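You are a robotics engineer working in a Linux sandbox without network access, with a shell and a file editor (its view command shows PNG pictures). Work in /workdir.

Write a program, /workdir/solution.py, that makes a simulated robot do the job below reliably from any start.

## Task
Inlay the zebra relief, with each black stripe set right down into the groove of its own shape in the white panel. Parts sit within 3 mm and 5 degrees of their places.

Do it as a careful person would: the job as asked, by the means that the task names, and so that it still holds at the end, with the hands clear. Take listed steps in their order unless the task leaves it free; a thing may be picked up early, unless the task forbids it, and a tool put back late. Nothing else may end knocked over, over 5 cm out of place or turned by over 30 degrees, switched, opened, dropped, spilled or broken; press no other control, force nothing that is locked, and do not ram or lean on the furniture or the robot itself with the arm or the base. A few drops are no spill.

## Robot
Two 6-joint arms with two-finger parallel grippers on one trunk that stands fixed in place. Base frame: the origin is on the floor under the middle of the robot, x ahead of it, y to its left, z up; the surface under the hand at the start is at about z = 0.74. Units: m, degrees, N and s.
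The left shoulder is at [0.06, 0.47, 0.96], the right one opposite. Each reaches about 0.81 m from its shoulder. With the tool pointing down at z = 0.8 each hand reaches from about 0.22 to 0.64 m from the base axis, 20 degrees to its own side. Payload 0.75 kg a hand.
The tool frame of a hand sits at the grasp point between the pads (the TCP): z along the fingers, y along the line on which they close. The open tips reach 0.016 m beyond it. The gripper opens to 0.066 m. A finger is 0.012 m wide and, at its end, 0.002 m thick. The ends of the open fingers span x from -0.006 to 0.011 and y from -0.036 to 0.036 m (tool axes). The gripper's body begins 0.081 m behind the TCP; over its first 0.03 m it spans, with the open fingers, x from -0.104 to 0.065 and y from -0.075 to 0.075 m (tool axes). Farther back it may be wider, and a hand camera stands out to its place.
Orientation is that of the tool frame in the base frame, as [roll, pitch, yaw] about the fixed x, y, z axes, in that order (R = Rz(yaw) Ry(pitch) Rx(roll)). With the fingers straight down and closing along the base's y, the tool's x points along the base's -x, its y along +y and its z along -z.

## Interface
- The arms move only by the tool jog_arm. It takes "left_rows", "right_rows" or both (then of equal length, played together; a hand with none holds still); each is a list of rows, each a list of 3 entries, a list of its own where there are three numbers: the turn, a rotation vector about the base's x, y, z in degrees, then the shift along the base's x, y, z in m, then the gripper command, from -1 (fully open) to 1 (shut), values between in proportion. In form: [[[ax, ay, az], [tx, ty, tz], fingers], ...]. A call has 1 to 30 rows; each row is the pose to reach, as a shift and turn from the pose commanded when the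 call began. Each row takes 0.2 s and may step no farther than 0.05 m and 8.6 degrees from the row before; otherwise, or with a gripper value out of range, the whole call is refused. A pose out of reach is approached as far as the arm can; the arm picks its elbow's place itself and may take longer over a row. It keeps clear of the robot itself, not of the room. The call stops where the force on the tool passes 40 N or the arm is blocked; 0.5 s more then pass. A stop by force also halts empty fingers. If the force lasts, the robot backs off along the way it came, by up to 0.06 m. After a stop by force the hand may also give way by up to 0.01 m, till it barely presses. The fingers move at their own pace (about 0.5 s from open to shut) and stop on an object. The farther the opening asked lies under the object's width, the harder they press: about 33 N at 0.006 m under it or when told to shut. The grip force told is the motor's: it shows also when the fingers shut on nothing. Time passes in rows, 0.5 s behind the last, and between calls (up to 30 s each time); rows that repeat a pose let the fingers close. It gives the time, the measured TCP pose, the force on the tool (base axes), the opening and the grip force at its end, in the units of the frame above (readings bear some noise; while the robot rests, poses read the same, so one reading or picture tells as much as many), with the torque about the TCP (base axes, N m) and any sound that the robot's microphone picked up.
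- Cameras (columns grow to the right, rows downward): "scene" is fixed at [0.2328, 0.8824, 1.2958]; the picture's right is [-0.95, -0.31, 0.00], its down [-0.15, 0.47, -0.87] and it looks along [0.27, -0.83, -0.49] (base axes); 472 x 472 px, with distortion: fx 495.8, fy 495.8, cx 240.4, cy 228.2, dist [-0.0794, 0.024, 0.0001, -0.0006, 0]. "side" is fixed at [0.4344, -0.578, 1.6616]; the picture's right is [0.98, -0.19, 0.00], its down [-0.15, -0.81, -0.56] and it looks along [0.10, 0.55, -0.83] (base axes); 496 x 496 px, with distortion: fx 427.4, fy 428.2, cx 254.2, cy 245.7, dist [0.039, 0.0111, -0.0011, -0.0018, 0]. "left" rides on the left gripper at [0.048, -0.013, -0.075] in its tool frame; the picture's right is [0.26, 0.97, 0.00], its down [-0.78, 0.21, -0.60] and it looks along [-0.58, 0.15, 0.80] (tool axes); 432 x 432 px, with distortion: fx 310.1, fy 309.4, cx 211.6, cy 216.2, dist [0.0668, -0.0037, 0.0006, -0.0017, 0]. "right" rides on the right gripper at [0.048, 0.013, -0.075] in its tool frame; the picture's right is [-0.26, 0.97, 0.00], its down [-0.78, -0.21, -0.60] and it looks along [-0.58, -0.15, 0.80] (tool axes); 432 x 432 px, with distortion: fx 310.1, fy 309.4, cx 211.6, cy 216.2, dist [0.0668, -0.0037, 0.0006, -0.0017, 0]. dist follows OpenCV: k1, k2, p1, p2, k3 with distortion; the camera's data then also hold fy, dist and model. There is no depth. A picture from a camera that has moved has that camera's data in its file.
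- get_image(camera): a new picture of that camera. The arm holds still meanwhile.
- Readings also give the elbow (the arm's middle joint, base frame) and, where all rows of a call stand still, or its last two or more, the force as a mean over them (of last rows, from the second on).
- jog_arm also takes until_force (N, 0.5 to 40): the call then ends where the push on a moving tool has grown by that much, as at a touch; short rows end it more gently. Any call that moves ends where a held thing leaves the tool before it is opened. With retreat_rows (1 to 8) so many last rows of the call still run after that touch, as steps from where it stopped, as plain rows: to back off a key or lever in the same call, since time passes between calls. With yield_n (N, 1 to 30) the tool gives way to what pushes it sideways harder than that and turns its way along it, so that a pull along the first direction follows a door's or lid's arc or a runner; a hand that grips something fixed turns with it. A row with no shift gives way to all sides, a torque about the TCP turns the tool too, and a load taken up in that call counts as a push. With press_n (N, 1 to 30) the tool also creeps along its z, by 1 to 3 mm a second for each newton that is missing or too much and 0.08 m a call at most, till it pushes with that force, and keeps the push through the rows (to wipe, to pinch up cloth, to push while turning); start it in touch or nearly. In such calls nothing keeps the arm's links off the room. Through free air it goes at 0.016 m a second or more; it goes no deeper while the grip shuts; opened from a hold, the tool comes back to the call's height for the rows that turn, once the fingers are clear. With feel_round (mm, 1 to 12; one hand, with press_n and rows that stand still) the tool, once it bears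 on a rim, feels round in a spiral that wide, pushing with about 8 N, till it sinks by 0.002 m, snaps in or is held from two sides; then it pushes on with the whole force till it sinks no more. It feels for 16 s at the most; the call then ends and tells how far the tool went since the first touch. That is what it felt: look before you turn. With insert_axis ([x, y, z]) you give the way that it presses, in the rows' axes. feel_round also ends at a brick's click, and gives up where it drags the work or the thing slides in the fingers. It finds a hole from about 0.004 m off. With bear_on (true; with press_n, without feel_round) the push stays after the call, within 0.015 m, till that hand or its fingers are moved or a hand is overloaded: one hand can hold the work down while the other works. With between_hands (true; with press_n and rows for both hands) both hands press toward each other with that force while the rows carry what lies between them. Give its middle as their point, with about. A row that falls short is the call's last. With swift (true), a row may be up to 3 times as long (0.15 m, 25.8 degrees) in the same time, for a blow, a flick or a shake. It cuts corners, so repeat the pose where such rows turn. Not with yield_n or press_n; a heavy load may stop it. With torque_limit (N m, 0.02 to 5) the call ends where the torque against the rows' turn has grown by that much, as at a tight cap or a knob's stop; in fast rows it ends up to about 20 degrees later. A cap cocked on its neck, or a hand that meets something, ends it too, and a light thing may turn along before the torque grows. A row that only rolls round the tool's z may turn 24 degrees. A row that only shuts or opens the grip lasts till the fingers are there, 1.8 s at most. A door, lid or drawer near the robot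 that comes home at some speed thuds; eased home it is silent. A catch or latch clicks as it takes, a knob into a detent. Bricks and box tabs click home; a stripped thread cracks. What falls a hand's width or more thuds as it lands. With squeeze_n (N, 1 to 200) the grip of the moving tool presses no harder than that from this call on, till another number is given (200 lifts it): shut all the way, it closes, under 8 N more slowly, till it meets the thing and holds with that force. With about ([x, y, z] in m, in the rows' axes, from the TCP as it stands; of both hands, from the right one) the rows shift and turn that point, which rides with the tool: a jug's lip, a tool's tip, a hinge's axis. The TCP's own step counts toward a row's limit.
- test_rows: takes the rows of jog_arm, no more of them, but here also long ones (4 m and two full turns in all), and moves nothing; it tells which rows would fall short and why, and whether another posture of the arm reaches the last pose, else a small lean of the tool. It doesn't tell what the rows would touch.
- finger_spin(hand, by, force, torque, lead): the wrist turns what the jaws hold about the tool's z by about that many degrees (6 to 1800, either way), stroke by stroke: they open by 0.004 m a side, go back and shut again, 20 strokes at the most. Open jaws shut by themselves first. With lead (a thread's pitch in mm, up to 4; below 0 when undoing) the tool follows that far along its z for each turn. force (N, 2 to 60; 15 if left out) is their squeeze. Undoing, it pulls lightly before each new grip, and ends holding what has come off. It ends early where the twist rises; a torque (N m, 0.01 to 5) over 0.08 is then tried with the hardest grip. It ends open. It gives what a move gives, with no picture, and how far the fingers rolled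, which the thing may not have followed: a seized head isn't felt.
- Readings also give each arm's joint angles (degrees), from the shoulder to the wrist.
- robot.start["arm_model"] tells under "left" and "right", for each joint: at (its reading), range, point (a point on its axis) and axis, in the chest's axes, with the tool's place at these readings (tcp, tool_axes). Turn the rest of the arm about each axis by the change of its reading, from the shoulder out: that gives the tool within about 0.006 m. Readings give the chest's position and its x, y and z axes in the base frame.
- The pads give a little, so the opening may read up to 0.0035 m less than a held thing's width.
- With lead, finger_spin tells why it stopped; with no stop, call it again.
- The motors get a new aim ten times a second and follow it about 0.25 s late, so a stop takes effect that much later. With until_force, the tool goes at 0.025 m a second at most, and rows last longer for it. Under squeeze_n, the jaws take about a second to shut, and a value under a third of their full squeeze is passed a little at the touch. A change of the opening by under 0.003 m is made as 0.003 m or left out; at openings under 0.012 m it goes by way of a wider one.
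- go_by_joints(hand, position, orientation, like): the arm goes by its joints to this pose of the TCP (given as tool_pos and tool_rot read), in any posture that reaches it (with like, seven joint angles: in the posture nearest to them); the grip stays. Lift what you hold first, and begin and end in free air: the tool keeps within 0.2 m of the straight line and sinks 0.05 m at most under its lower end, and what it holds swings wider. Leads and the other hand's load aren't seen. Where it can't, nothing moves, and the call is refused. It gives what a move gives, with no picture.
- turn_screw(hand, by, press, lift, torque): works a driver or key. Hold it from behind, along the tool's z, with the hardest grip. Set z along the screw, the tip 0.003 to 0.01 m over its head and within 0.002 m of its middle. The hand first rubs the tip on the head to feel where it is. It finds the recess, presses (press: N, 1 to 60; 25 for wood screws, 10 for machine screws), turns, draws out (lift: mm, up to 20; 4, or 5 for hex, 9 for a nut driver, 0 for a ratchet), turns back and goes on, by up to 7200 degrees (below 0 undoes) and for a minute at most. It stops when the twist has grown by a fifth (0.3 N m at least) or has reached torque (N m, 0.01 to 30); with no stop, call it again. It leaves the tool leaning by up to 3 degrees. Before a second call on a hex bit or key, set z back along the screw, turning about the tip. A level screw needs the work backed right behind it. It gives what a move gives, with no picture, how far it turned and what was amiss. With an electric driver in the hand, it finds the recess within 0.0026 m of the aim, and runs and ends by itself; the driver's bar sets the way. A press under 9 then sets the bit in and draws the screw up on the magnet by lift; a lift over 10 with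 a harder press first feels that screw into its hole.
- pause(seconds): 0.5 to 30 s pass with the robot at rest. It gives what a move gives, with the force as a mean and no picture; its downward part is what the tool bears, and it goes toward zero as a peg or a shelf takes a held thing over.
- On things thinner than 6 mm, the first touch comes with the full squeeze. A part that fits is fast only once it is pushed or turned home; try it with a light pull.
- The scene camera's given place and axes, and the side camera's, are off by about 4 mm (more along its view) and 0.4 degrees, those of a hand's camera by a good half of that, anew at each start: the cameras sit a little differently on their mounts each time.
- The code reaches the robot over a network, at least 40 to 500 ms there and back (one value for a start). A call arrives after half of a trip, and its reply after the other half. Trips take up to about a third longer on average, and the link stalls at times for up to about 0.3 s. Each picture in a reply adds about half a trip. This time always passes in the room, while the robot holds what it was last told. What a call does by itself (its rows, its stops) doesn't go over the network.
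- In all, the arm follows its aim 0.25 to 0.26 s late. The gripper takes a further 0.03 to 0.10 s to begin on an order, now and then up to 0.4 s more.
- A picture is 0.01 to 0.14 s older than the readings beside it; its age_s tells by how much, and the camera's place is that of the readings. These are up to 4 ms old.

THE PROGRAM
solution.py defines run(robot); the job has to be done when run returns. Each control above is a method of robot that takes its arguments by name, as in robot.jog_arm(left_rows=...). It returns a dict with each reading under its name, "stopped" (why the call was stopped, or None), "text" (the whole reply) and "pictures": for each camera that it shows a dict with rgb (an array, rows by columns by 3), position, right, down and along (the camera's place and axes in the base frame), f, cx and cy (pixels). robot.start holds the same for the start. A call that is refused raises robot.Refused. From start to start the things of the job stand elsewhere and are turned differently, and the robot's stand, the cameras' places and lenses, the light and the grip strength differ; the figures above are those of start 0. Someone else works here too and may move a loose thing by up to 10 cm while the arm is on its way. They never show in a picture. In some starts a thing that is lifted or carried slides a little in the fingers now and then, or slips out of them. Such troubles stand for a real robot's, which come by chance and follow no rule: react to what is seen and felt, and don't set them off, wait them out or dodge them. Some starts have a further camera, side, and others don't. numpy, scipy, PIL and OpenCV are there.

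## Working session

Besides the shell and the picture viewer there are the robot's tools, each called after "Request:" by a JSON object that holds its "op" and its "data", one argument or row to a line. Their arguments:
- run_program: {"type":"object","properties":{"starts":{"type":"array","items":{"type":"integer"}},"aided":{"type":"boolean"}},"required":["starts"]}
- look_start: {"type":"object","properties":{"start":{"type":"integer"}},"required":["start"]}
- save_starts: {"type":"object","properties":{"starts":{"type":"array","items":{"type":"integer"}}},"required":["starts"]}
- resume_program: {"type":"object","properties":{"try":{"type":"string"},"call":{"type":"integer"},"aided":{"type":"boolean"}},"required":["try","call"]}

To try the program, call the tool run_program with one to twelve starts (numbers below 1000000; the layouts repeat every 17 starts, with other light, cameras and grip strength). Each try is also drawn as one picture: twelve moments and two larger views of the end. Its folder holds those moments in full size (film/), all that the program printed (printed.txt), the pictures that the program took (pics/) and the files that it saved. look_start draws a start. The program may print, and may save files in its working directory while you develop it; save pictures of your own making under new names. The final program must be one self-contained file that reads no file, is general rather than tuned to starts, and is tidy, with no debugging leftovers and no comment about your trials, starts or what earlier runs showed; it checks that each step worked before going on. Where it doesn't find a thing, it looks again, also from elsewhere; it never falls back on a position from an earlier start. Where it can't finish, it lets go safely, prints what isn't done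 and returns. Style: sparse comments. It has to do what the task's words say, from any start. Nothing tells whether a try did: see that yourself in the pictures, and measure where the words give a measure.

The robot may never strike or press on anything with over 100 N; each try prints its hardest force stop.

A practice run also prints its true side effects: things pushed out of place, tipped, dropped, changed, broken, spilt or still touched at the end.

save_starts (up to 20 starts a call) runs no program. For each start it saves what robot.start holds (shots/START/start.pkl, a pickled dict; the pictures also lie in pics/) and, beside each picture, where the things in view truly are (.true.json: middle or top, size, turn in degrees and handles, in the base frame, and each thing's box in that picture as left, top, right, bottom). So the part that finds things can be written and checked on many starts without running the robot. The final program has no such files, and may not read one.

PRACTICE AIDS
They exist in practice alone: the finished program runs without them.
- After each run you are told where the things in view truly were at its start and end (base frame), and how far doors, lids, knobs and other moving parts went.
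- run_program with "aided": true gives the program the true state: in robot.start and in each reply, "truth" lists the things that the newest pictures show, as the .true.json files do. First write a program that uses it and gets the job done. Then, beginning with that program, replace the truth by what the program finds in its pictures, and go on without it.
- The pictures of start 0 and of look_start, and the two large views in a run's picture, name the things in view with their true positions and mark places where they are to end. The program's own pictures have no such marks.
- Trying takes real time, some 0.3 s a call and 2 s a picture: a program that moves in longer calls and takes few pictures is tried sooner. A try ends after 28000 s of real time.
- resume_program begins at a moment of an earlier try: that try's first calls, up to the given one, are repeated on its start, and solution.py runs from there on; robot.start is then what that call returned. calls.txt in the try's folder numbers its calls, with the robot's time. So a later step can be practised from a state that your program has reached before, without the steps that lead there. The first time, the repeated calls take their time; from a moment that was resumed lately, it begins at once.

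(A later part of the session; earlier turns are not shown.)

```bash
cd /workdir; cat src/a_geom.py; head -c 2500 src/b_kit.py; echo ...; grep -n "^def \|^class \|^[A-Z_]* =" src/b_kit.py | cut -c1-160
```

```text
from collections import Counter, namedtuple
from itertools import product

import cv2
import numpy as np
from scipy import ndimage, optimize
from scipy.spatial import cKDTree
from scipy.spatial.transform import Rotation

MM = 0.001
DEG = np.pi / 180
UP = np.array([0.0, 0.0, 1.0])
TABLE = 0.74
CRUISE = TABLE + 0.065
MOVES, VIEWS, QUALITY, NOTES = [], [], {}, []  #DBG
def note(*a): NOTES.append((MOVES[-1][-1] if MOVES else 0, len(VIEWS), *a))  #DBG


# ---------------------------------------------------------------- geometry

def frame(R=np.eye(3), p=(0, 0, 0)):
    R, p = np.asarray(R, float), np.asarray(p, float)
    T = np.zeros(np.broadcast_shapes(R.shape[:-2], p.shape[:-1]) + (4, 4))
    T[..., :3, :3], T[..., :3, 3], T[..., 3, 3] = R, p, 1
    return T


def shift(x=0.0, y=0.0, z=0.0):
    return frame(p=(x, y, z))


def turn(axis, angle):
    """Rotation (or rotations) about x, y or z, given as 0, 1 or 2."""
    angle = np.asarray(angle, float)
    T = np.zeros(angle.shape + (4, 4)) + np.eye(4)
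    i, j = (axis + 1) % 3, (axis + 2) % 3
    T[..., i, i] = T[..., j, j] = np.cos(angle)
    T[..., j, i], T[..., i, j] = np.sin(angle), -np.sin(angle)
    return T


def flat(x, y, yaw, z):
    return shift(x, y, z) @ turn(2, yaw)


def level(T, z):
    return flat(*T[:2, 3], heading(T), z)


def inverse(T):
    R = np.swapaxes(T[..., :3, :3], -1, -2)
    return frame(R, -(R @ T[..., :3, 3:])[..., 0])


def apply(T, points):
    return points @ np.swapaxes(T[..., :3, :3], -1, -2) + T[..., None, :3, 3]


def twist(v):
    return frame(Rotation.from_rotvec(v[:3]).as_matrix(), v[3:])


def untwist(T):
    return np.r_[Rotation.from_matrix(T[:3, :3]).as_rotvec(), T[:3, 3]]


def heading(T):
    return np.arctan2(T[1, 0], T[0, 0])


def norm(v):
    return np.linalg.norm(v, axis=-1)


def unit(v):
    return v / (norm(v)[..., None] + 1e-12)


def downward(position, yaw, lean=0.0, tilt=0.0):
    """Tool pointing down, its camera behind it as seen along yaw; lean swings the tips forward, tilt sideways."""
    return frame(p=position) @ turn(2, yaw) @ turn(0, tilt) @ turn(1, np.pi - np.asarray(lean))


def attitude(T):
    """Yaw, lean and tilt of a tool that points roughly down."""
    return np.array([np.arctan2(-T[0, 1], T[1, 1]), np.arctan2(-T[2, 0], -T[2, 2]), np.arcsin(T[2, 1])])


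def wrapped(angle):
    return (angle + np.pi) % (2 * np.pi) - np.pi


def raised(T, height):
    return shift(z=height) @ T


# ---------------------------------------------------------------- the kit

# Centre lines of the grooves (x, y in mm from the middle of the panel's top), wide end first.
CENTRE_LINES = [
    [87.51, 126.09, 77.79, 121.58, 67.25, 120.33, 56.16, 123.91, 47.67, 127.65],
    [87.22, 91.75, 74.36, 87.66, 62.42, 85.15, 49.75, 85.80, 37.45, 88.76, 26.26, 94.33, 17.75, 103.58, 12.06,
     114.86, 6.83, 126.45],
    [87.09, 55.90, 75.09, 52.89, 63.06, 50.48, 50.81, 50.44, 38.48, 52.80, 26.49, 53.99, 14.81, 50.83, 3.70,
     45.55],
    [87.02, 21.04, 74.44, 18.52, 62.95, 16.20, 51.92, 13.58, 40.67, 10.94, 29.42, 6.97, 20.00, -0.01, 13.01,
     -9.42, 8.28, -20.18, 6.65, -31.55, 6.24, -43.89],
    [60.10, -125.38, 55.14, -113.73, 50.08, -101.93, 46.38, -89.64, 43.70, -77.14, 42.27, -64.29, 43.49, -51.68,
     48.08, -39.74, 55.45, -29.24, 65.51, -21.60, 77.03, -17.64, 90.04, -14.24],
    [89.35, -55.45, 80.85, -64.01, 78.68, -75.69, 81.41, -87.51, 86.42, -98.56, 93.57, -108.56],
    [22.00, -125.41, 17.95, -116.54, 13.78, -105.34, 11.27, -93.85, 9.67, -83.91],
    [-28.23, 124.42, -24.41, 115.26, -21.10, 104.59, -20.71, 93.46, -21.74, 83.92],
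    [-15.80, -125.34, -20.97, -112.86, -24.96, -100.94, -27.10, -88.19, -27.90, -75.03, -28.05, -62.43, -27.99,
     -50.34, -27.90, -38.16, -27.33, -25.58, -25.81, -12.87, -22.66, -0.66, -18.26, 12.14],
    [-63.89, 124.61, -57.48, 112.16, -53.74, 99.52, -54.82, 85.54, -55.07, 72.63, -49.57, 60.42, -42.07, 49.37],
    [-58.97, 15.12, -61.55, 3.43, -63.00, -8.16, -62.05, -19.95, -60.40, -31.42, -60.28, -43.06, -62.32, -54.49,
     -65.18, -66.01],
    [-58.48, -125.63, -64.79, -114.04, -74.71, -105.82, -86.31, -99.75, -92.50, -88.37, -95.84, -75.82],
    [-91.44, 87.11, -89.57, 73.59, -89.03, 61.49, -90.59, 48.98, -92.82, 36.89, -94.25, 24.71, -94.95, 12.56,
     -95.40, 0.41, -95.84, -12.02],
]
PANEL_HALF = np.array([0.115, 0.150])
PANEL_TOP = TABLE + 0.022
DEPTH, PLAY = 5 * MM, 1.08 * MM


def ribs(index, inset=0.0):
    """Middles, cross directions and half widths of the sections along a groove, its rounded ends included."""
    line = np.reshape(CENTRE_LINES[index], (-1, 2)) * MM
    along = unit(np.gradient(line, axis=0))
    head, tail = np.array([5.68, 3.64]) * MM, np.array([3.01, 4.73]) * MM
    middle = np.vstack([line[0] - np.outer(head - inset * np.array([0.85, 0.45]), along[0]), line,
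                        line[-1] + np.outer(tail - inset * np.array([0.25, 0.75]), along[-1])])
    across = np.pad(along, ((2, 2)...
6:CENTRE_LINES = [
28:PANEL_HALF = np.array([0.115, 0.150])
29:PANEL_TOP = TABLE + 0.022
33:def ribs(index, inset=0.0):
45:def along_ring(corners, step):
55:def lifted(points, z=0.0):
59:def groove(index):
64:GROOVES = [groove(i) for i in range(len(CENTRE_LINES))]
65:BORDER = PANEL_HALF * [[1, 1], [-1, 1], [-1, -1], [1, -1]]
68:class Panel:
90:class Stripe:
148:STRIPES = [Stripe(i) for i in range(len(GROOVES))]
149:SUNKEN = [Stripe(i, DEPTH + 2 * MM) for i in range(len(GROOVES))]
151:FINGER = np.array([[7.8, 0.4, 16], [-3.3, 0.4, 16], [7.8, 2.2, 16], [-3.3, 2.2, 16],
153:KNUCKLE = np.array([[x, y, z] for y in (7, 32)
155:BODY = np.array([[x, y, z] for z in (-81, -125) for x, y in
157:TIP = np.array([2.3, 0, 16]) * MM
160:def fingers(opening, parts=(FINGER, KNUCKLE)):
```

```bash
cd /workdir; cat src/c_vision.py
```

```text
# ---------------------------------------------------------------- vision

BLEED = 0.2  # pixels by which blur lets the light eat into black edges, until it is measured


def sample(image, uv):
    if not uv.size:
        return np.zeros(uv.shape[:-1] + image.shape[2:])
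    return cv2.remap(image, uv.astype(np.float32), None, cv2.INTER_LINEAR, borderMode=cv2.BORDER_REPLICATE)


def camera_pose(picture):
    u, _, vt = np.linalg.svd(np.column_stack([picture["right"], picture["down"], picture["along"]]))
    return frame(u @ vt, picture["position"])


class View:
    def __init__(self, picture):
        self.rgb = np.asarray(picture["rgb"], np.float32)
        self.focal = np.array([picture["f"], picture.get("fy", picture["f"])])
        self.centre = np.array([picture["cx"], picture["cy"]])
        self.dist = np.array(picture.get("dist", np.zeros(5)), float)
        self.pose = camera_pose(picture)
        self.hand = np.zeros(self.rgb.shape[:2], bool)
        self.dulled, self.bleed = {}, BLEED

    def pixels(self, local):
        depth = np.maximum(local[..., 2], 2 * MM)
        x, y = local[..., 0] / depth, local[..., 1] / depth
        r = np.minimum(x * x + y * y, 1.5)
        k1, k2, p1, p2, k3 = self.dist
        gain = 1 + r * (k1 + r * (k2 + r * k3))
        xy = np.clip(x * y, -1, 1)
        uv = np.stack([x * gain + 2 * p1 * xy + p2 * (r + 2 * np.minimum(x * x, r)),
                       y * gain + 2 * p2 * xy + p1 * (r + 2 * np.minimum(y * y, r))], -1)
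        return np.clip(uv * self.focal + self.centre, -2e4, 2e4)

    def project(self, points):
        return self.pixels((points - self.pose[:3, 3]) @ self.pose[:3, :3])

    def inside(self, uv, margin=0):
        return ((uv >= margin) & (uv <= np.array(self.hand.shape[::-1]) - 1 - margin)).all(-1)

    def at(self, mask, uv):
        """The mask's values at these pixels; true beyond the picture."""
        ij = np.clip(np.round(uv).astype(int), 0, np.array(mask.shape[::-1]) - 1)
        return mask[ij[..., 1], ij[..., 0]] | ~self.inside(uv, 1)

    def worth(self, points):
        """How well points are shown: from near and from above."""
        ray = self.pose[:3, 3] - points
        return np.maximum(ray[..., 2], 0) ** 4 / norm(ray) ** 6 / 10

    def draw(self, solids, grow=0):
        """The pixels covered by convex solids, each given by its corners."""
        mask = np.zeros(self.hand.shape, np.uint8)
        for corners in solids:
            hull = cv2.convexHull(np.round(self.project(corners) * 8).astype(np.int32))
            cv2.fillConvexPoly(mask, hull, 1, shift=3)
        return cv2.dilate(mask, disc(grow)) > 0

    def hiding(self, poses, grow):
        """The pixels covered by the hand or by stripes at these poses."""
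        return self.hand | self.draw([solid for i, T in poses.items() for solid in STRIPES[i].solids(T)], grow)

    def edges(self, uv, normal, reach, glint, inverted):
        """How far along each normal the best step in colour lies, and whether there is one.

        Highlights up to the radius `glint` are ignored; a step from light to dark counts by the share `inverted`.
        """
        if glint not in self.dulled:
            self.dulled[glint] = cv2.morphologyEx(self.rgb, cv2.MORPH_OPEN, disc(glint))
        steps = np.arange(-np.ceil(reach) - 4, np.ceil(reach) + 4.1, 0.5)
        at, aside = uv[:, None] + steps[:, None] * normal[:, None], normal[:, None, ::-1] * [1, -1]
        line = sum(sample(self.dulled[glint], at + d * aside) for d in (-1.5, 0, 1.5)) / 3
        rise = line[:, 4:] - line[:, :-4]
        sharp = rise[:, 4:-4] - (rise[:, 8:] + rise[:, :-8]) / 2
        strength = np.where((sharp * rise[:, 4:-4]).sum(-1) > 0, norm(sharp) / np.sqrt(3), 0)
        peak, light, steps = strength[:, 1:-1], line[:, 7:-7].mean(-1), steps[7:-7]
        score = np.where(sharp[:, 1:-1].sum(-1) > 0, 1, inverted) * np.sqrt(peak / (light + 25))
        score *= (peak >= strength[:, 2:]) & (peak > strength[:, :-2]) & (peak > 3 + 0.04 * light)
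        rows, best = np.arange(len(uv)), (score * np.exp(-0.5 * (steps / reach) ** 2)).argmax(1)
        a, b, c = (strength[rows, best + i] for i in range(3))
        return steps[best] + 0.25 * (a - c) / np.minimum(a - 2 * b + c, -1e-6) + self.bleed, score[rows, best] > 0


class Fit:
    """The pose of a model whose outline lies on the edges in the views.

    `spread` tells how far it may stray from `guess`: turns about and shifts along its own axes.
    """

    def __init__(self, model, views, guess, spread, reaches, hidden=None):
        self.pose = guess
        hidden = hidden or [view.hand for view in views]
        prior = np.diag(1 / np.square(spread))
        for reach in reaches:
            parts = [self.measure(model, view, mask, reach) for view, mask in zip(views, hidden)]
            slope, offset, found, width, blur = (np.concatenate(part) for part in zip(*parts))
            strayed, step = untwist(inverse(guess) @ self.pose), np.zeros(6)
            for _ in range(4):
                weight = found / (1 + ((offset - slope @ step) / width) ** 2) ** 2 / (2 * width) ** 2
                self.information = slope.T @ (slope * weight[:, None]) + prior
                step = np.linalg.solve(self.information, slope.T @ (weight * offset) - prior @ strayed)
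            self.pose = self.pose @ twist(step)
        left = (offset - slope @ step)[found]
        misses, self.swell = np.abs(left) / blur[found], left[np.abs(left) < 1.5].sum() / (len(left) + 1)
        self.count = int((misses < 1.7).sum())
        self.share = self.count / max(len(found), 1)
        self.quality = np.exp(-0.5 * misses ** 2).sum() / (len(found) + 3)

    def measure(self, model, view, hidden, reach):
        points, tangents, outward = model.outline(view, self.pose)
        to_camera = inverse(view.pose) @ self.pose
        local = apply(to_camera, points)
        uv = view.pixels(local)
        slopes = np.stack([view.pixels(local + 1e-5 * axis) - uv for axis in to_camera[:3, :3].T], -1) / 1e-5
        normal = unit(np.einsum("nij,nj->ni", slopes, tangents))[:, ::-1] * [1, -1]
        gradient = np.einsum("ni,nij->nj", normal, slopes)
        facing = np.sign((gradient * outward).sum(1))[:, None]
        normal, gradient = normal * facing, gradient * facing
        usable = view.inside(uv, 3) & ~view.at(hidden, uv + 2.5 * normal) & ~view.at(view.hand, uv)
        points, uv, normal, gradient = points[usable], uv[usable], normal[usable], gradient[usable]
        scale = view.focal[0] / max(np.median(local[usable, 2]), 0.05) if usable.any() else 0
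        pixels = np.clip(reach * scale, 2, 30)
        offset, found = view.edges(uv, normal, pixels, round(model.glint * scale * (reach > 3 * MM)), model.inverted)
        width, blur = np.outer([pixels / 3, np.hypot(0.55, 0.2 * MM * scale)], np.ones(len(uv)))
        return np.c_[np.cross(points, gradient), gradient], offset, found, width, blur


def spread(tilt, yaw, slide, rise):
    return np.array([tilt * DEG, tilt * DEG, yaw * DEG, slide * MM, slide * MM, rise * MM])


def grid(x, y, z):
    return np.stack(np.broadcast_arrays(x[:, None], y[None], z), -1)


def relief(image, valid):
    blur = lambda a: cv2.GaussianBlur(a.astype(np.float32), (0, 0), 2.5)
    return (np.clip(image - blur(image * valid) / (blur(valid) + 1e-6), -0.3, 0.3) * valid).astype(np.float32)


def panel_guesses(view, yaws, cell=4 * MM):
    """Likely poses of the panel, by matching its pattern against the picture seen from above."""
    xs, ys = np.arange(0.1, 0.9, cell), np.arange(-0.5, 0.6, cell)
    uv = view.project(grid(xs, ys, PANEL_TOP))
    valid = ~view.at(view.hand, uv)
    seen = relief(np.log(sample(view.rgb, uv)[..., 2] + 10), valid)
    half = int(norm(PANEL_HALF) / cell) + 3
    found = []
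    for yaw in yaws:
        pattern = np.zeros((2 * half + 1,) * 2, np.uint8)
        for rings, value in (([BORDER], 255), (GROOVES, 0)):
            rings = [(ring @ turn(2, yaw)[:2, :2].T / cell + half)[:, ::-1] * 16 for ring in rings]
            cv2.fillPoly(pattern, [np.round(ring).astype(np.int32) for ring in rings], value, cv2.LINE_AA, 4)
        pattern = relief(pattern / 300, np.ones(pattern.shape))
        match = cv2.filter2D(seen, -1, pattern, borderType=cv2.BORDER_CONSTANT)
        i, j = np.unravel_index(match.argmax(), match.shape)
        found.append((match[i, j], flat(xs[i], ys[j], yaw, PANEL_TOP)))
    return [pose for _, pose in sorted(found, key=lambda f: -f[0])[:4]]


def track_panel(view, guess, model=Panel(), leeway=spread(4, 5, 20, 10)):
    fit = Fit(model, [view], guess, leeway, np.array([9, 9, 7, 7, 5, 5, 3, 2, 1, 0.6]) * MM)
    fit.good = fit.count > 60 and fit.share > 0.7
    return fit


def find_panel(view, yaws, *how):
    return max((track_panel(view, guess, *how) for guess in panel_guesses(view, yaws)), key=lambda fit: fit.count)


def on_panel(panel, points, margin=0.0):
    return (np.abs(apply(inverse(panel), points)[..., :2]) < PANEL_HALF + margin).all(-1)


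def disc(radius):
    return cv2.getStructuringElement(cv2.MORPH_ELLIPSE, (2 * radius + 1, 2 * radius + 1))


class Plan:
    """The views merged into a plan of the table: +1 where something narrow and black lies, -1 where not."""
    CELL, LIFT = 2.5 * MM, 9 * MM

    def __init__(self, views, panel, low=(0.1, -0.6), high=(0.85, 0.65)):
        self.points = grid(*(np.arange(a, b, self.CELL) for a, b in zip(low, high)), 0.0)
        self.points[..., 2] = np.where(on_panel(panel, self.points), PANEL_TOP, TABLE) + self.LIFT
        total, weights, top = 0.0, 0.02, on_panel(panel, self.points, -3 * MM)
        for view in views:
            uv = view.project(self.points)
            shown = ~view.at(view.hand, uv)
            light = cv2.morphologyEx(np.log(sample(view.rgb[..., :2].max(-1), uv) + 8), cv2.MORPH_OPEN, disc(1))
            framed = np.where(top & shown, light, light.max(where=top & shown, initial=0))
            on_table, on_top = (cv2.morphologyEx(image, cv2.MORPH_BLACKHAT, disc(9)) for image in (light, framed))
            weight, depth = shown * view.worth(self.points), np.where(top, on_top - 1.3, on_table - 0.65)
            total, weights = total + weight * np.clip(depth / 0.3, -1, 1), weights + weight
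        self.black = (total / weights).astype(np.float32)

    def footprint(self, index, pose, shape=None):
        """The cells under a stripe, on the plan or else on a patch of this shape around the origin."""
        mask = np.zeros(shape or self.black.shape, np.uint8)
        corner = -(np.array(shape) // 2) * self.CELL if shape else self.points[0, 0, :2]
        for solid in STRIPES[index].solids(pose):
            cells = np.round((solid[:, :2] - corner)[:, ::-1] / self.CELL * 16).astype(np.int32)
            cv2.fillConvexPoly(mask, cv2.convexHull(cells), 1, shift=4)
        return mask

    def claim(self, poses):
        """Takes the black of known stripes off the plan."""
        for index, pose in poses.items():
            self.black[cv2.dilate(self.footprint(index, pose), disc(1)) > 0] = -0.3

    def guesses(self, index, count, posture=np.eye(4)):
        """The poses at which a stripe's footprint covers the most black, with their scores."""
        size, found, kept = 2 * int(norm(STRIPES[index].corners).max() / self.CELL) + 11, [], []
        for yaw in np.arange(0, 360, 6) * DEG:
            inner = self.footprint(index, turn(2, yaw) @ posture, (size, size))
            outer = cv2.dilate(inner, disc(3)) - cv2.dilate(inner, disc(1))
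            match = cv2.filter2D(self.black, -1, inner / inner.sum() - outer / outer.sum()) / 2
            for i, j in np.argwhere((match > 0.3) & (match == cv2.dilate(match, disc(4)))):
                found.append((match[i, j], self.points[i, j], yaw))
        for score, point, yaw in sorted(found, key=lambda f: -f[0]):
            if len(kept) < count and all(norm(point - p) > 20 * MM or abs(wrapped(yaw - y)) > 1 for s, p, y in kept):
                kept.append((score, point, yaw))
        return [(score, flat(*point[:2], yaw, point[2] - self.LIFT) @ posture) for score, point, yaw in kept]


STRIPE_REACHES = np.array([5, 3.5, 2.5, 1.5, 1, 0.7]) * MM


def fit_stripe(index, views, guess):
    """How well a stripe fits upright near a guess and its pose there, from the few views that show it best."""
    points = apply(guess, STRIPES[index].line + 9 * MM * UP)
    shown = np.array([(~view.at(view.hand, view.project(points))).mean() for view in views])
    worth = shown ** 4 * [view.worth(guess[:3, 3]) for view in views] + 1e-9
    best = [i for i in np.argsort(worth)[::-1][:3] if worth[i] >= 0.25 * worth.max()]
    fits = [Fit(STRIPES[index], [views[i]], guess, spread(0.3, 8, 6, 0.5), STRIPE_REACHES) for i in best]
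    quality = np.array([fit.quality for fit in fits])
    return np.average(quality, weights=worth[best] ** 0.5), fits[np.argmax(quality ** 4 * worth[best])].pose


def fit_seated(index, views, seat, hidden):
    """A stripe's pose about its groove, be it right down, on the rim or up at one end."""
    stripe = SUNKEN[index]
    pitch = np.r_[np.cross(UP, stripe.chord) * DEPTH / norm(stripe.chord) ** 2, 0, 0, 0]
    starts = [seat, raised(seat, DEPTH), *(raised(seat, DEPTH / 2) @ twist(way * pitch) for way in (1, -1))]
    fits = []
    for start in starts:
        fits.append(Fit(stripe, views, start, spread(3, 3, 2, 2), STRIPE_REACHES[1:], hidden))
        if fits[0].quality > 0.8:
            break
    fit = max(fits, key=lambda fit: fit.quality)
    fit.off = off = apply(inverse(seat) @ fit.pose, stripe.line) - stripe.line
    fit.good = fit.share > 0.72 and np.abs(off[:, 2]).max() < 1.8 * MM and norm(off[:, :2]).max() < 2.2 * MM
    return fit


def identify(views, plan, wanted):
    """Poses of the wanted stripes that stand upright on the table: the set of fits that explains the most."""
    fits = [(index, *fit_stripe(index, views, guess)) for index in sorted(wanted)
            for _, guess in plan.guesses(index, 8) if guess[2, 3] < TABLE + DEPTH]
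    fits = [(index, quality, pose) for index, quality, pose in fits if quality > 0.58]
    if not fits:
        return {}
    gains = [(quality - 0.45) * norm(STRIPES[index].chord) for index, quality, _ in fits]
    cores = [cv2.erode(plan.footprint(index, pose), disc(1)).ravel() for index, _, pose in fits]
    shared = np.r_[np.unique(cores, axis=1).T, [[fit[0] == index for fit in fits] for index in wanted]]
    taken = optimize.milp(-np.array(gains), constraints=(shared, 0, 1), integrality=1, bounds=(0, 1)).x > 0.5
    QUALITY.update({f[0]: (f[1], fits) for f, take in zip(fits, taken) if take})  #DBG
    return {index: pose for (index, _, pose), take in zip(fits, taken) if take}


def any_guesses(plan, index):
    """Likely poses of a stripe that may have fallen, the likeliest first."""
    guesses = [guess for posture in STRIPES[index].postures() for guess in plan.guesses(index, 3, posture)]
    return [pose for _, pose in sorted(guesses, key=lambda guess: -guess[0])]


def fit_fallen(index, views, plan, hidden):
    """The pose of a stripe in any attitude, perhaps on top of others, that fits all the views; or else None."""
    reaches = np.array([8, 6, 5, 4, 3, 2, 1.5, 1, 0.7]) * MM
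    fits = [Fit(STRIPES[index], views, raised(guess, lift), spread(20, 20, 8, 8), reaches, hidden)
            for guess in any_guesses(plan, index) for lift in ([0, 10 * MM] if guess[2, 3] > PANEL_TOP - MM else [0])]
    QUALITY['fallen'] = fits  #DBG
    fit = max(fits, key=lambda fit: (fit.quality - 0.4) * fit.count, default=None)
    note('fallen', index, fit and (fit.quality, fit.count, fit.pose))  #DBG
    return fit.pose if fit and fit.quality > 0.5 and fit.count > 60 else None
```

```bash
cd /workdir; sed -n 28,161p src/b_kit.py; cat src/d_kin.py; cat src/e_arm.py
```

```text
PANEL_HALF = np.array([0.115, 0.150])
PANEL_TOP = TABLE + 0.022
DEPTH, PLAY = 5 * MM, 1.08 * MM


def ribs(index, inset=0.0):
    """Middles, cross directions and half widths of the sections along a groove, its rounded ends included."""
    line = np.reshape(CENTRE_LINES[index], (-1, 2)) * MM
    along = unit(np.gradient(line, axis=0))
    head, tail = np.array([5.68, 3.64]) * MM, np.array([3.01, 4.73]) * MM
    middle = np.vstack([line[0] - np.outer(head - inset * np.array([0.85, 0.45]), along[0]), line,
                        line[-1] + np.outer(tail - inset * np.array([0.25, 0.75]), along[-1])])
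    across = np.pad(along, ((2, 2), (0, 0)), "edge")[:, ::-1] * [-1, 1]
    half = np.r_[3.87, 7.04, np.linspace(8.75, 5.68, len(line)), 4.51, 2.42] * MM
    return middle, across, half - inset * np.r_[1, 0.9, np.ones(len(line)), 0.85, 0.35]


def along_ring(corners, step):
    """Points along a counter-clockwise polygon, with their outward normals."""
    points, normals = [], []
    for a, b in zip(corners, np.roll(corners, -1, 0)):
        n = max(1, round(norm(b - a) / step))
        points.append(a + np.outer((np.arange(n) + 0.5) / n, b - a))
        normals.append(np.tile(unit(b - a)[::-1] * [1, -1], (n, 1)))
    return np.vstack(points), np.vstack(normals)


def lifted(points, z=0.0):
    return np.c_[points, np.full(len(points), z)]


def groove(index):
    middle, across, half = ribs(index)
    return np.vstack([middle - half[:, None] * across, (middle + half[:, None] * across)[::-1]])


GROOVES = [groove(i) for i in range(len(CENTRE_LINES))]
BORDER = PANEL_HALF * [[1, 1], [-1, 1], [-1, -1], [1, -1]]


class Panel:
    """The edges of the panel's white top and the silhouettes of the inlaid stripes; normals point to the white."""
    glint, inverted = 0.0, 0.0

    def __init__(self, inlaid=None, without=None):
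        self.inlaid = {index: pose for index, pose in (inlaid or {}).items() if index != without}
        rings = [along_ring(ring, 2.5 * MM) for index, ring in enumerate(GROOVES)
                 if index not in self.inlaid and index != without]
        self.points, self.normals = (lifted(np.vstack(part)) for part in zip(*rings, along_ring(BORDER[::-1], 4 * MM)))

    def outline(self, view, pose):
        covered = view.draw([solid for i, T in self.inlaid.items() for solid in STRIPES[i].solids(pose @ T)])
        clear = ~view.at(covered, view.project(apply(pose, self.points - MM * self.normals)))
        parts = [(self.points[clear], np.cross(UP, self.normals[clear]), self.normals[clear])]
        for index, T in self.inlaid.items():
            points, tangents, normals = SUNKEN[index].outline(view, pose @ T, covered)
            parts.append((apply(T, points[::2]), tangents[::2] @ T[:3, :3].T, normals[::2] @ T[:3, :3].T))
        points, tangents, normals = map(np.vstack, zip(*parts))
        clear = ~view.at(covered, view.project(apply(pose, points + 2 * MM * normals)))
        return points[clear], tangents[clear], normals[clear]


class Stripe:
    """A stripe in the panel's axes, its underside at z = 0; its outline is its silhouette above `floor`."""
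    glint, inverted = 1.6 * MM, 0.6

    def __init__(self, index, floor=-1.0):
        self.floor = floor
        middle, across, half = ribs(index, PLAY)
        top = np.r_[13, 16, np.linspace(18, 17.5, len(half) - 4), 16, 13] * MM
        dome = np.pad(np.linspace(4.9, 3.7, len(half) - 4), 2, "edge") * MM
        ys = np.outer(half, [1, 1, 0.88, 0.55, 0, -0.55, -0.88, -1, -1])
        zs = np.pad(top[:, None] - np.outer(dome, [1, 0.5, 0.13, 0, 0.13, 0.5, 1]), ((0, 0), (1, 1)))
        self.centre = np.r_[np.average(middle[2:-2], 0, half[2:-2]), 0]
        self.line, self.half = lifted(middle) - self.centre, half
        self.sections = np.dstack([middle[:, None] + ys[..., None] * across[:, None], zs]) - self.centre
        self.corners, self.chord = self.sections.reshape(-1, 3), self.line[-1] - self.line[0]
        ring = np.vstack([self.sections[:, 0, :2], self.sections[::-1, -1, :2]])
        self.rim = lifted(along_ring(ring, 4 * MM)[0], 15 * MM)
        self.seat = shift(*self.centre[:2], -DEPTH)
        self.trace()

    def trace(self):
        v, w = self.sections, np.roll(self.sections, -1, 1)
        faces = unit(np.cross(v[1:] - w[:-1], v[:-1] - w[1:]))
        ends = [np.broadcast_to(unit(v[i].mean(0) * [1, 1, 0] - v[j].mean(0) * [1, 1, 0]), v[:1].shape)
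                for i, j in ((0, 1), (-1, -2))]
        ringed = np.vstack([ends[0], faces, ends[1]])
        groups = [(v[:-1], v[1:], faces, np.roll(faces, 1, 1)), (v, w, ringed[1:], ringed[:-1])]
        a, b, left, right = (np.vstack([part.reshape(-1, 3) for part in parts]) for parts in zip(*groups))
        count = np.ceil(norm(b - a) / (2.5 * MM)).astype(int)
        edge = np.repeat(np.arange(len(a)), count)
        share = np.concatenate([(np.arange(n) + 0.5) / n for n in count])
        self.points = a[edge] + share[:, None] * (b - a)[edge]
        self.tangents, self.faces = unit(b - a)[edge], np.stack([left[edge], right[edge]])

    def postures(self):
        """The stripe upright and rolled about its chord, each time resting on the origin."""
        for roll in np.arange(0, 360, 45) * DEG:
            pose = turn(0, roll) @ turn(2, -np.arctan2(self.chord[1], self.chord[0]))
            corners = apply(pose, self.corners)
            yield shift(*-corners[:, :2].mean(0), -corners[:, 2].min()) @ pose

    def solids(self, pose):
        placed = apply(pose, self.sections)
        return np.concatenate([placed[:-1], placed[1:]], 1)

    def outline(self, view, pose, covered=None):
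        eye = (inverse(pose) @ view.pose)[:3, 3]
        facing = (self.faces * (eye - self.points)).sum(2) > 0
        rim = (facing[0] != facing[1]) & (self.points[:, 2] > self.floor)
        points, tangents, outward = self.points[rim], self.tangents[rim], self.faces[:, rim].sum(0)
        aside = unit(np.cross(tangents, eye - points))
        aside *= np.sign((aside * outward).sum(1))[:, None]
        beside = points + aside * 1.5 * norm(eye - points)[:, None] / view.focal[0]
        covered = view.draw(self.solids(pose)) if covered is None else covered
        clear = ~view.at(covered, view.project(apply(pose, beside)))
        return points[clear], tangents[clear], aside[clear]


STRIPES = [Stripe(i) for i in range(len(GROOVES))]
SUNKEN = [Stripe(i, DEPTH + 2 * MM) for i in range(len(GROOVES))]

FINGER = np.array([[7.8, 0.4, 16], [-3.3, 0.4, 16], [7.8, 2.2, 16], [-3.3, 2.2, 16],
                   [22.5, 6.5, -52], [-21, 5.2, -55], [22, 32, -52], [-21, 32, -55]]) * MM
KNUCKLE = np.array([[x, y, z] for y in (7, 32)
                    for x, z in ((19, -38), (24.5, -44), (27, -52), (24, -60), (0, -65), (0, -38))]) * MM
BODY = np.array([[x, y, z] for z in (-81, -125) for x, y in
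                 ((-104, -45), (-104, 45), (-45, -75), (-45, 75), (45, -75), (45, 75), (70, -45), (70, 45))]) * MM
TIP = np.array([2.3, 0, 16]) * MM


def fingers(opening, parts=(FINGER, KNUCKLE)):
    return [(part + [0, opening / 2, 0]) * [1, side, 1] for side in (1, -1) for part in parts]


# ---------------------------------------------------------------- arms

UPPER_ARM, FOREARM, HAND, CRANK = 0.3059, 0.300, 0.1997, 11.31 * DEG
BASE_FRONT, BASE_TOP, OPEN = 0.18, 0.86, 66 * MM
SIGN = {"left": -1, "right": 1}
LOWEST = np.array([-170, -95, 32, -170, 10, -171]) * DEG
HIGHEST = np.array([170, 69, 170, 170, 122, 171]) * DEG


def shoulder(side):
    return np.array([0.06, -0.47 * SIGN[side], 0.96])


def forward(side, q):
    s = SIGN[side]
    upper = frame(p=shoulder(side)) @ turn(2, s * q[..., 0]) @ turn(1, q[..., 1] + CRANK) @ shift(z=UPPER_ARM)
    wrist = upper @ turn(1, q[..., 2] - CRANK) @ shift(z=FOREARM)
    return wrist @ turn(2, s * q[..., 3]) @ turn(1, q[..., 4]) @ turn(2, s * q[..., 5]) @ shift(z=HAND)


def joints(side, T):
    """Elbow-up joint angles for a tool pose (or poses); the arm is stretched toward one beyond reach."""
    s = SIGN[side]
    w = T[..., :3, 3] - HAND * T[..., :3, 2] - shoulder(side)
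    d = np.clip(norm(w), 0.01, UPPER_ARM + FOREARM - 1e-9)
    waist = np.arctan2(w[..., 1], w[..., 0])
    slope = np.arctan2(norm(w[..., :2]), w[..., 2])
    upper = slope - np.arccos((UPPER_ARM ** 2 + d * d - FOREARM ** 2) / (2 * UPPER_ARM * d)) - CRANK
    fore = slope + np.arccos((FOREARM ** 2 + d * d - UPPER_ARM ** 2) / (2 * FOREARM * d))
    M = turn(1, -fore) @ turn(2, -waist) @ T
    return np.stack([s * waist, upper, fore - upper, s * np.arctan2(M[..., 1, 2], M[..., 0, 2]),
                     np.arccos(np.clip(M[..., 2, 2], -1, 1)), s * np.arctan2(M[..., 2, 1], -M[..., 2, 0])], -1)


class Calibration:
    """Joint offsets and the true seats of an arm and its camera, learnt from views of the panel."""
    SPREAD = np.r_[np.array([1.5, 1, 1, 3, 3, 3]) * DEG, spread(0.3, 0.3, 12, 6), spread(0.25, 0.25, 2.5, 2.5)]

    def __init__(self, side, mount):
        self.side, self.drawn_mount = side, mount
        self.adopt(np.zeros(18))

    def adopt(self, values):
        self.values, self.offsets = values, values[:6]
        self.seat = shift(*shoulder(self.side)) @ twist(values[6:12]) @ shift(*-shoulder(self.side))
        self.mount = twist(values[12:]) @ self.drawn_mount

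    def tool(self, q):
        return self.seat @ forward(self.side, q + self.offsets)

    def joints(self, tool):
        return joints(self.side, inverse(self.seat) @ tool) - self.offsets

    def learn(self, sightings, panel):
        """Fits sightings of the panel, which lies at the given pose; returns the mean squared miss in sigmas."""
        q, seen, weight = map(np.array, zip(*sightings))

        def misses(scaled):
            self.adopt(scaled * self.SPREAD)
            error = inverse(self.tool(q) @ self.mount @ seen) @ panel
            error = np.c_[Rotation.from_matrix(error[:, :3, :3]).as_rotvec(), error[:, :3, 3]]
            return np.einsum("nij,nj->ni", weight, error).ravel()

        best = optimize.least_squares(lambda x: np.r_[misses(x), x], self.values / self.SPREAD)
        return np.mean(misses(best.x) ** 2)


def sighting(view, fit):
    """Joint readings, the panel's pose in the camera's frame and the weight that it deserves."""
    doubt = np.linalg.inv(fit.information) + np.diag(spread(0.03, 0.03, 0.15, 0.15) ** 2)
    return view.q, inverse(view.pose) @ fit.pose, np.linalg.cholesky(np.linalg.inv(doubt)).T


class Trouble(Exception):
    """A step didn't work out."""


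def stretch(q):
    return UPPER_ARM * np.sin(q[..., 1] + CRANK) + FOREARM * np.sin(q[..., 1] + q[..., 2])


def sag(q):
    """How far the joints' aims must lie from where they are to rest, against gravity."""
    return np.array([0, -2.9 * stretch(q), -0.27, 0, 0, 0]) * DEG


def lag(q):
    """How far friction lets each joint trail its aim."""
    return np.array([0.14, max(0.9, 2.35 * stretch(q)), 0.4, 0.17, 0.25, 0.19]) * DEG


def tips(tool):
    return tool[..., :3, 3] + tool[..., :3, :3] @ TIP


def tool_at(tip, yaw, lean=0.0, tilt=0.0):
    return downward(tip, yaw, lean, tilt) @ shift(*-TIP)


def crowding(tools, opening):
    """How far the gripper reaches into the space of the robot's own base."""
    around = np.arange(0, 360, 30) * DEG
    points = np.vstack([np.c_[75 * np.cos(around), 75 * np.sin(around), np.full(12, -81)] * MM, *fingers(opening)])
    points = apply(tools, points)
    return (BASE_FRONT - points[..., 0] - 4 * np.maximum(points[..., 2] - BASE_TOP, 0)).max(-1)


class Arm:
    """Moves to true tool poses, leading each joint by the lag that its friction causes."""
    SPAN = 0.594

    def __init__(self, robot, side):
        self.robot, self.side = robot, side
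        self.read(robot.start)
        mount = inverse(forward(side, self.q)) @ camera_pose(robot.start["pictures"][side])
        self.model = Calibration(side, mount)
        self.aim, self.bleed = self.q + sag(self.q), BLEED
        self.grip, self.cargo, self.load = -1.0, None, None
        self.fence, self.parked = np.array([0.55, 0.0, TABLE]), False

    def read(self, reply):
        rotation = Rotation.from_euler("xyz", reply[self.side + "_tool_rot"], degrees=True).as_matrix()
        self.q = joints(self.side, frame(rotation, reply[self.side + "_tool_pos"]))
        self.opening = reply[self.side + "_gripper_width"]
        self.reply = reply  #DBG

    @property
    def tool(self):
        return self.model.tool(self.q)

    def strain(self, tools):
        """The cost of tool poses: it grows toward the joints' limits, most as the arm comes straight."""
        q = self.model.joints(tools)
        low, high = ((margin / DEG - 2) for margin in (q - LOWEST, HIGHEST - q))
        cost = np.maximum(1 - low / [15, 15, 32, 15, 15, 15], 0) ** 2 @ [2, 2, 6, 2, 3, 2]
        cost += 2 * (np.maximum(1 - high / 15, 0) ** 2).sum(-1)
        return np.where(np.minimum(low, high).min(-1) > 0, cost, np.inf)

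    def look(self):
        reply = self.robot.get_image(camera=self.side)
        view = View(reply["pictures"][self.side])
        view.truth = reply.get("truth")  #DBG
        view.q = joints(self.side, view.pose @ inverse(self.model.drawn_mount))
        view.opening = self.opening
        view.side = self.side  #DBG
        view.time = self.reply["time_s"]  #DBG
        VIEWS.append(view)  #DBG
        return self.place(view)

    def place(self, view):
        view.tool, view.bleed = self.model.tool(view.q), self.bleed
        view.pose = view.tool @ self.model.mount
        view.hand = view.draw([apply(view.tool, part) for part in fingers(view.opening)], 4)
        return view

    def next_row(self, aim, goal):
        """The aim as far toward a goal as one row may step."""
        while True:
            change = untwist(inverse(forward(self.side, aim)) @ forward(self.side, goal))
            if norm(change[:3]) < 8.3 * DEG and norm(change[3:]) < 47 * MM and norm(goal - aim) < 30 * DEG:
                return goal
            goal = (aim + goal) / 2

    def send(self, aims, touching=False):
        """Plays joint aims as rows; raises Trouble where the robot cuts them short."""
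        aims, self.parked = list(aims), False
        while aims:
            batch, origin, before = [self.aim], forward(self.side, self.aim), self.q
            while aims and len(batch) <= 30:
                batch.append(self.next_row(batch[-1], aims[0]))
                if batch[-1] is aims[0]:
                    aims.pop(0)
            rows = [[Rotation.from_matrix(T[:3, :3] @ origin[:3, :3].T).as_rotvec(degrees=True).tolist(),
                     (T - origin)[:3, 3].tolist(), self.grip] for T in forward(self.side, np.array(batch[1:]))]
            try:
                reply = self.robot.jog_arm(**{self.side + "_rows": rows})
            except self.robot.Refused as refusal:
                raise Trouble(f"the {self.side} arm refused to move: {refusal}")
            self.read(reply)
            MOVES.append((self.side, touching, before, self.aim, np.array(batch[1:]), self.q, reply["time_s"]))  #DBG
            self.aim, rest, band = batch[-1], self.q + sag(self.q), lag(self.q)
            if reply["stopped"] or "short" in reply["text"]:
                note('STOP', reply["stopped"], [l[:260] for l in reply["text"].split('\n') if 'short' in l or 'sound' in l])  #DBG
                self.aim = rest
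                if reply["stopped"] or norm((forward(self.side, rest) - forward(self.side, batch[-1]))[:3, 3]) > 0.04:
                    raise Trouble(f"the {self.side} arm was stopped: {reply['stopped'] or 'out of reach'}")
            elif not touching and not aims:
                lead = np.clip(self.aim - rest, -band, band)
                moved = (self.q - before) * np.sign(lead) > 0.15 * DEG
                self.aim = rest + np.where(moved & (np.abs(lead) > band / 2), band * np.sign(lead), lead)

    def follow(self, tools, touching=False):
        path = self.model.joints(np.array(tools))
        path[:, 5] = np.clip(np.unwrap(np.r_[self.q[5], path[:, 5]])[1:], -174 * DEG, 174 * DEG)
        lead, aims = self.aim - self.q - sag(self.q), []
        for a, b in zip([self.q, *path], path):
            lead = np.clip(lead + lag(b) * (b - a) / (0.06 * DEG), -lag(b), lag(b))
            aims.append(b + sag(b) + lead)
        self.send(aims + aims[-1:], touching)

    def within_reach(self, tools):
        wrist = apply(inverse(self.model.seat), tools[..., :3, 3] - HAND * tools[..., :3, 2]) - shoulder(self.side)
        radius = norm(wrist[..., :2])
        excess = radius - np.clip(radius, 0.2, np.sqrt(self.SPAN ** 2 - wrist[..., 2] ** 2))
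        tools = frame(p=-(excess / radius)[..., None] * wrist * [1, 1, 0]).reshape(tools.shape) @ tools
        return frame(p=np.maximum(crowding(tools, OPEN) + 8 * MM, 0)[..., None] * [1, 0, 0]) @ tools

    def overhang(self, tools):
        """How far the gripper's body reaches beyond the fence, behind which the leaflet stands."""
        body = apply(tools, BODY) - self.fence
        return np.minimum(body[..., 0] - 0.5 * body[..., 2], 0.29 - np.abs(body[..., 1])).max(-1)

    def line(self, start, goal, step):
        """Tool poses that take the fingertips straight to a goal, turning the way that the wrist allows."""
        angles, change = attitude(start), wrapped(attitude(goal) - attitude(start))
        rolls = self.model.joints(np.array([start, goal]))[:, [0, 5]] * SIGN[self.side]
        expected = (rolls[1] - rolls[0]) @ [1, -1]
        change[0] = expected + wrapped(change[0] - expected)
        count = int(max(norm(tips(goal) - tips(start)) / step, norm(change) / (7 * DEG))) + 1
        share = np.arange(1, count + 1)[:, None] / count
        return tool_at(tips(start) + share * (tips(goal) - tips(start)), *(angles + share * change).T)

    def move(self, goal, step=10 * MM, touching=False):
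        self.follow(self.line(self.tool, goal, step), touching)

    def crossing(self, a, b):
        """Tool poses from one to another that stay within reach and this side of the fence."""
        across = self.line(a, b, 30 * MM)
        beyond, row = self.overhang(across), np.arange(1, len(across) + 1)
        allowed = np.maximum(np.maximum(self.overhang(a) - row * 0.01, beyond[-1] - (len(across) - row) * 0.01), 0)
        across = frame(p=np.outer(np.maximum(beyond - allowed, 0), [-1, 0, 0])) @ across
        return [*self.within_reach(across[:-1]), b]

    def travel(self, goal):
        """Goes up, across and down, clear of the things on the table; higher where the wrist would come straight."""
        start = self.tool
        for height in CRUISE + np.arange(6) * 30 * MM:
            a, b = (raised(T, max(0, height - tips(T)[2])) for T in (start, goal))
            across = self.crossing(a, b)
            if self.model.joints(np.array(across))[:, 4].min() > 14 * DEG:
                break
        rise = [*self.line(start, a, 15 * MM), a] if tips(start)[2] < height - 8 * MM else []
        fall = [b, *self.line(b, goal, 10 * MM)] if tips(goal)[2] < height - 1 * MM else []
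        self.follow([*rise, *across, *fall])

    def watch(self, point, distance, yaw, lean, tilt=0.0):
        """The reachable pose nearest to one that shows a point between the fingertips."""
        tool = tool_at(point, yaw, lean, tilt)
        ray = (tool @ self.model.mount)[:3, 3] - point
        tool = shift(*ray * max(distance / norm(ray) - 1, (CRUISE - point[2]) / ray[2])) @ tool
        return self.within_reach(shift(-max(self.overhang(tool), 0)) @ tool)

    def vantage(self, point, distance, yaws):
        """The easiest pose that shows a point along one of these yaws."""
        tools = np.array([self.watch(point, distance, yaw, lean * DEG) for yaw in yaws for lean in (-12, 0, 12, 24)])
        cameras = tools @ self.model.mount
        seen, ray = apply(inverse(cameras), point[None])[:, 0], unit(cameras[:, :3, 3] - point)
        awkward = (norm(seen[:, :2]) / seen[:, 2] / 0.3) ** 2 + ((np.arccos(ray[:, 2]) - 25 * DEG) / (12 * DEG)) ** 2
        return tools[np.argmin(np.minimum(self.strain(tools), 99) + awkward)]

    def park(self):
        if not self.parked:
            self.travel(tool_at(shoulder(self.side) * [0, 0.9, 1] + [0.3, 0, 0], 0))
            self.parked = True

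        self.grip = float(np.clip(1 - opening / (33 * MM), -1, 1))

    def set_fingers(self, opening):
        self.set_grip(opening)
        self.send([self.aim], touching=True)
```

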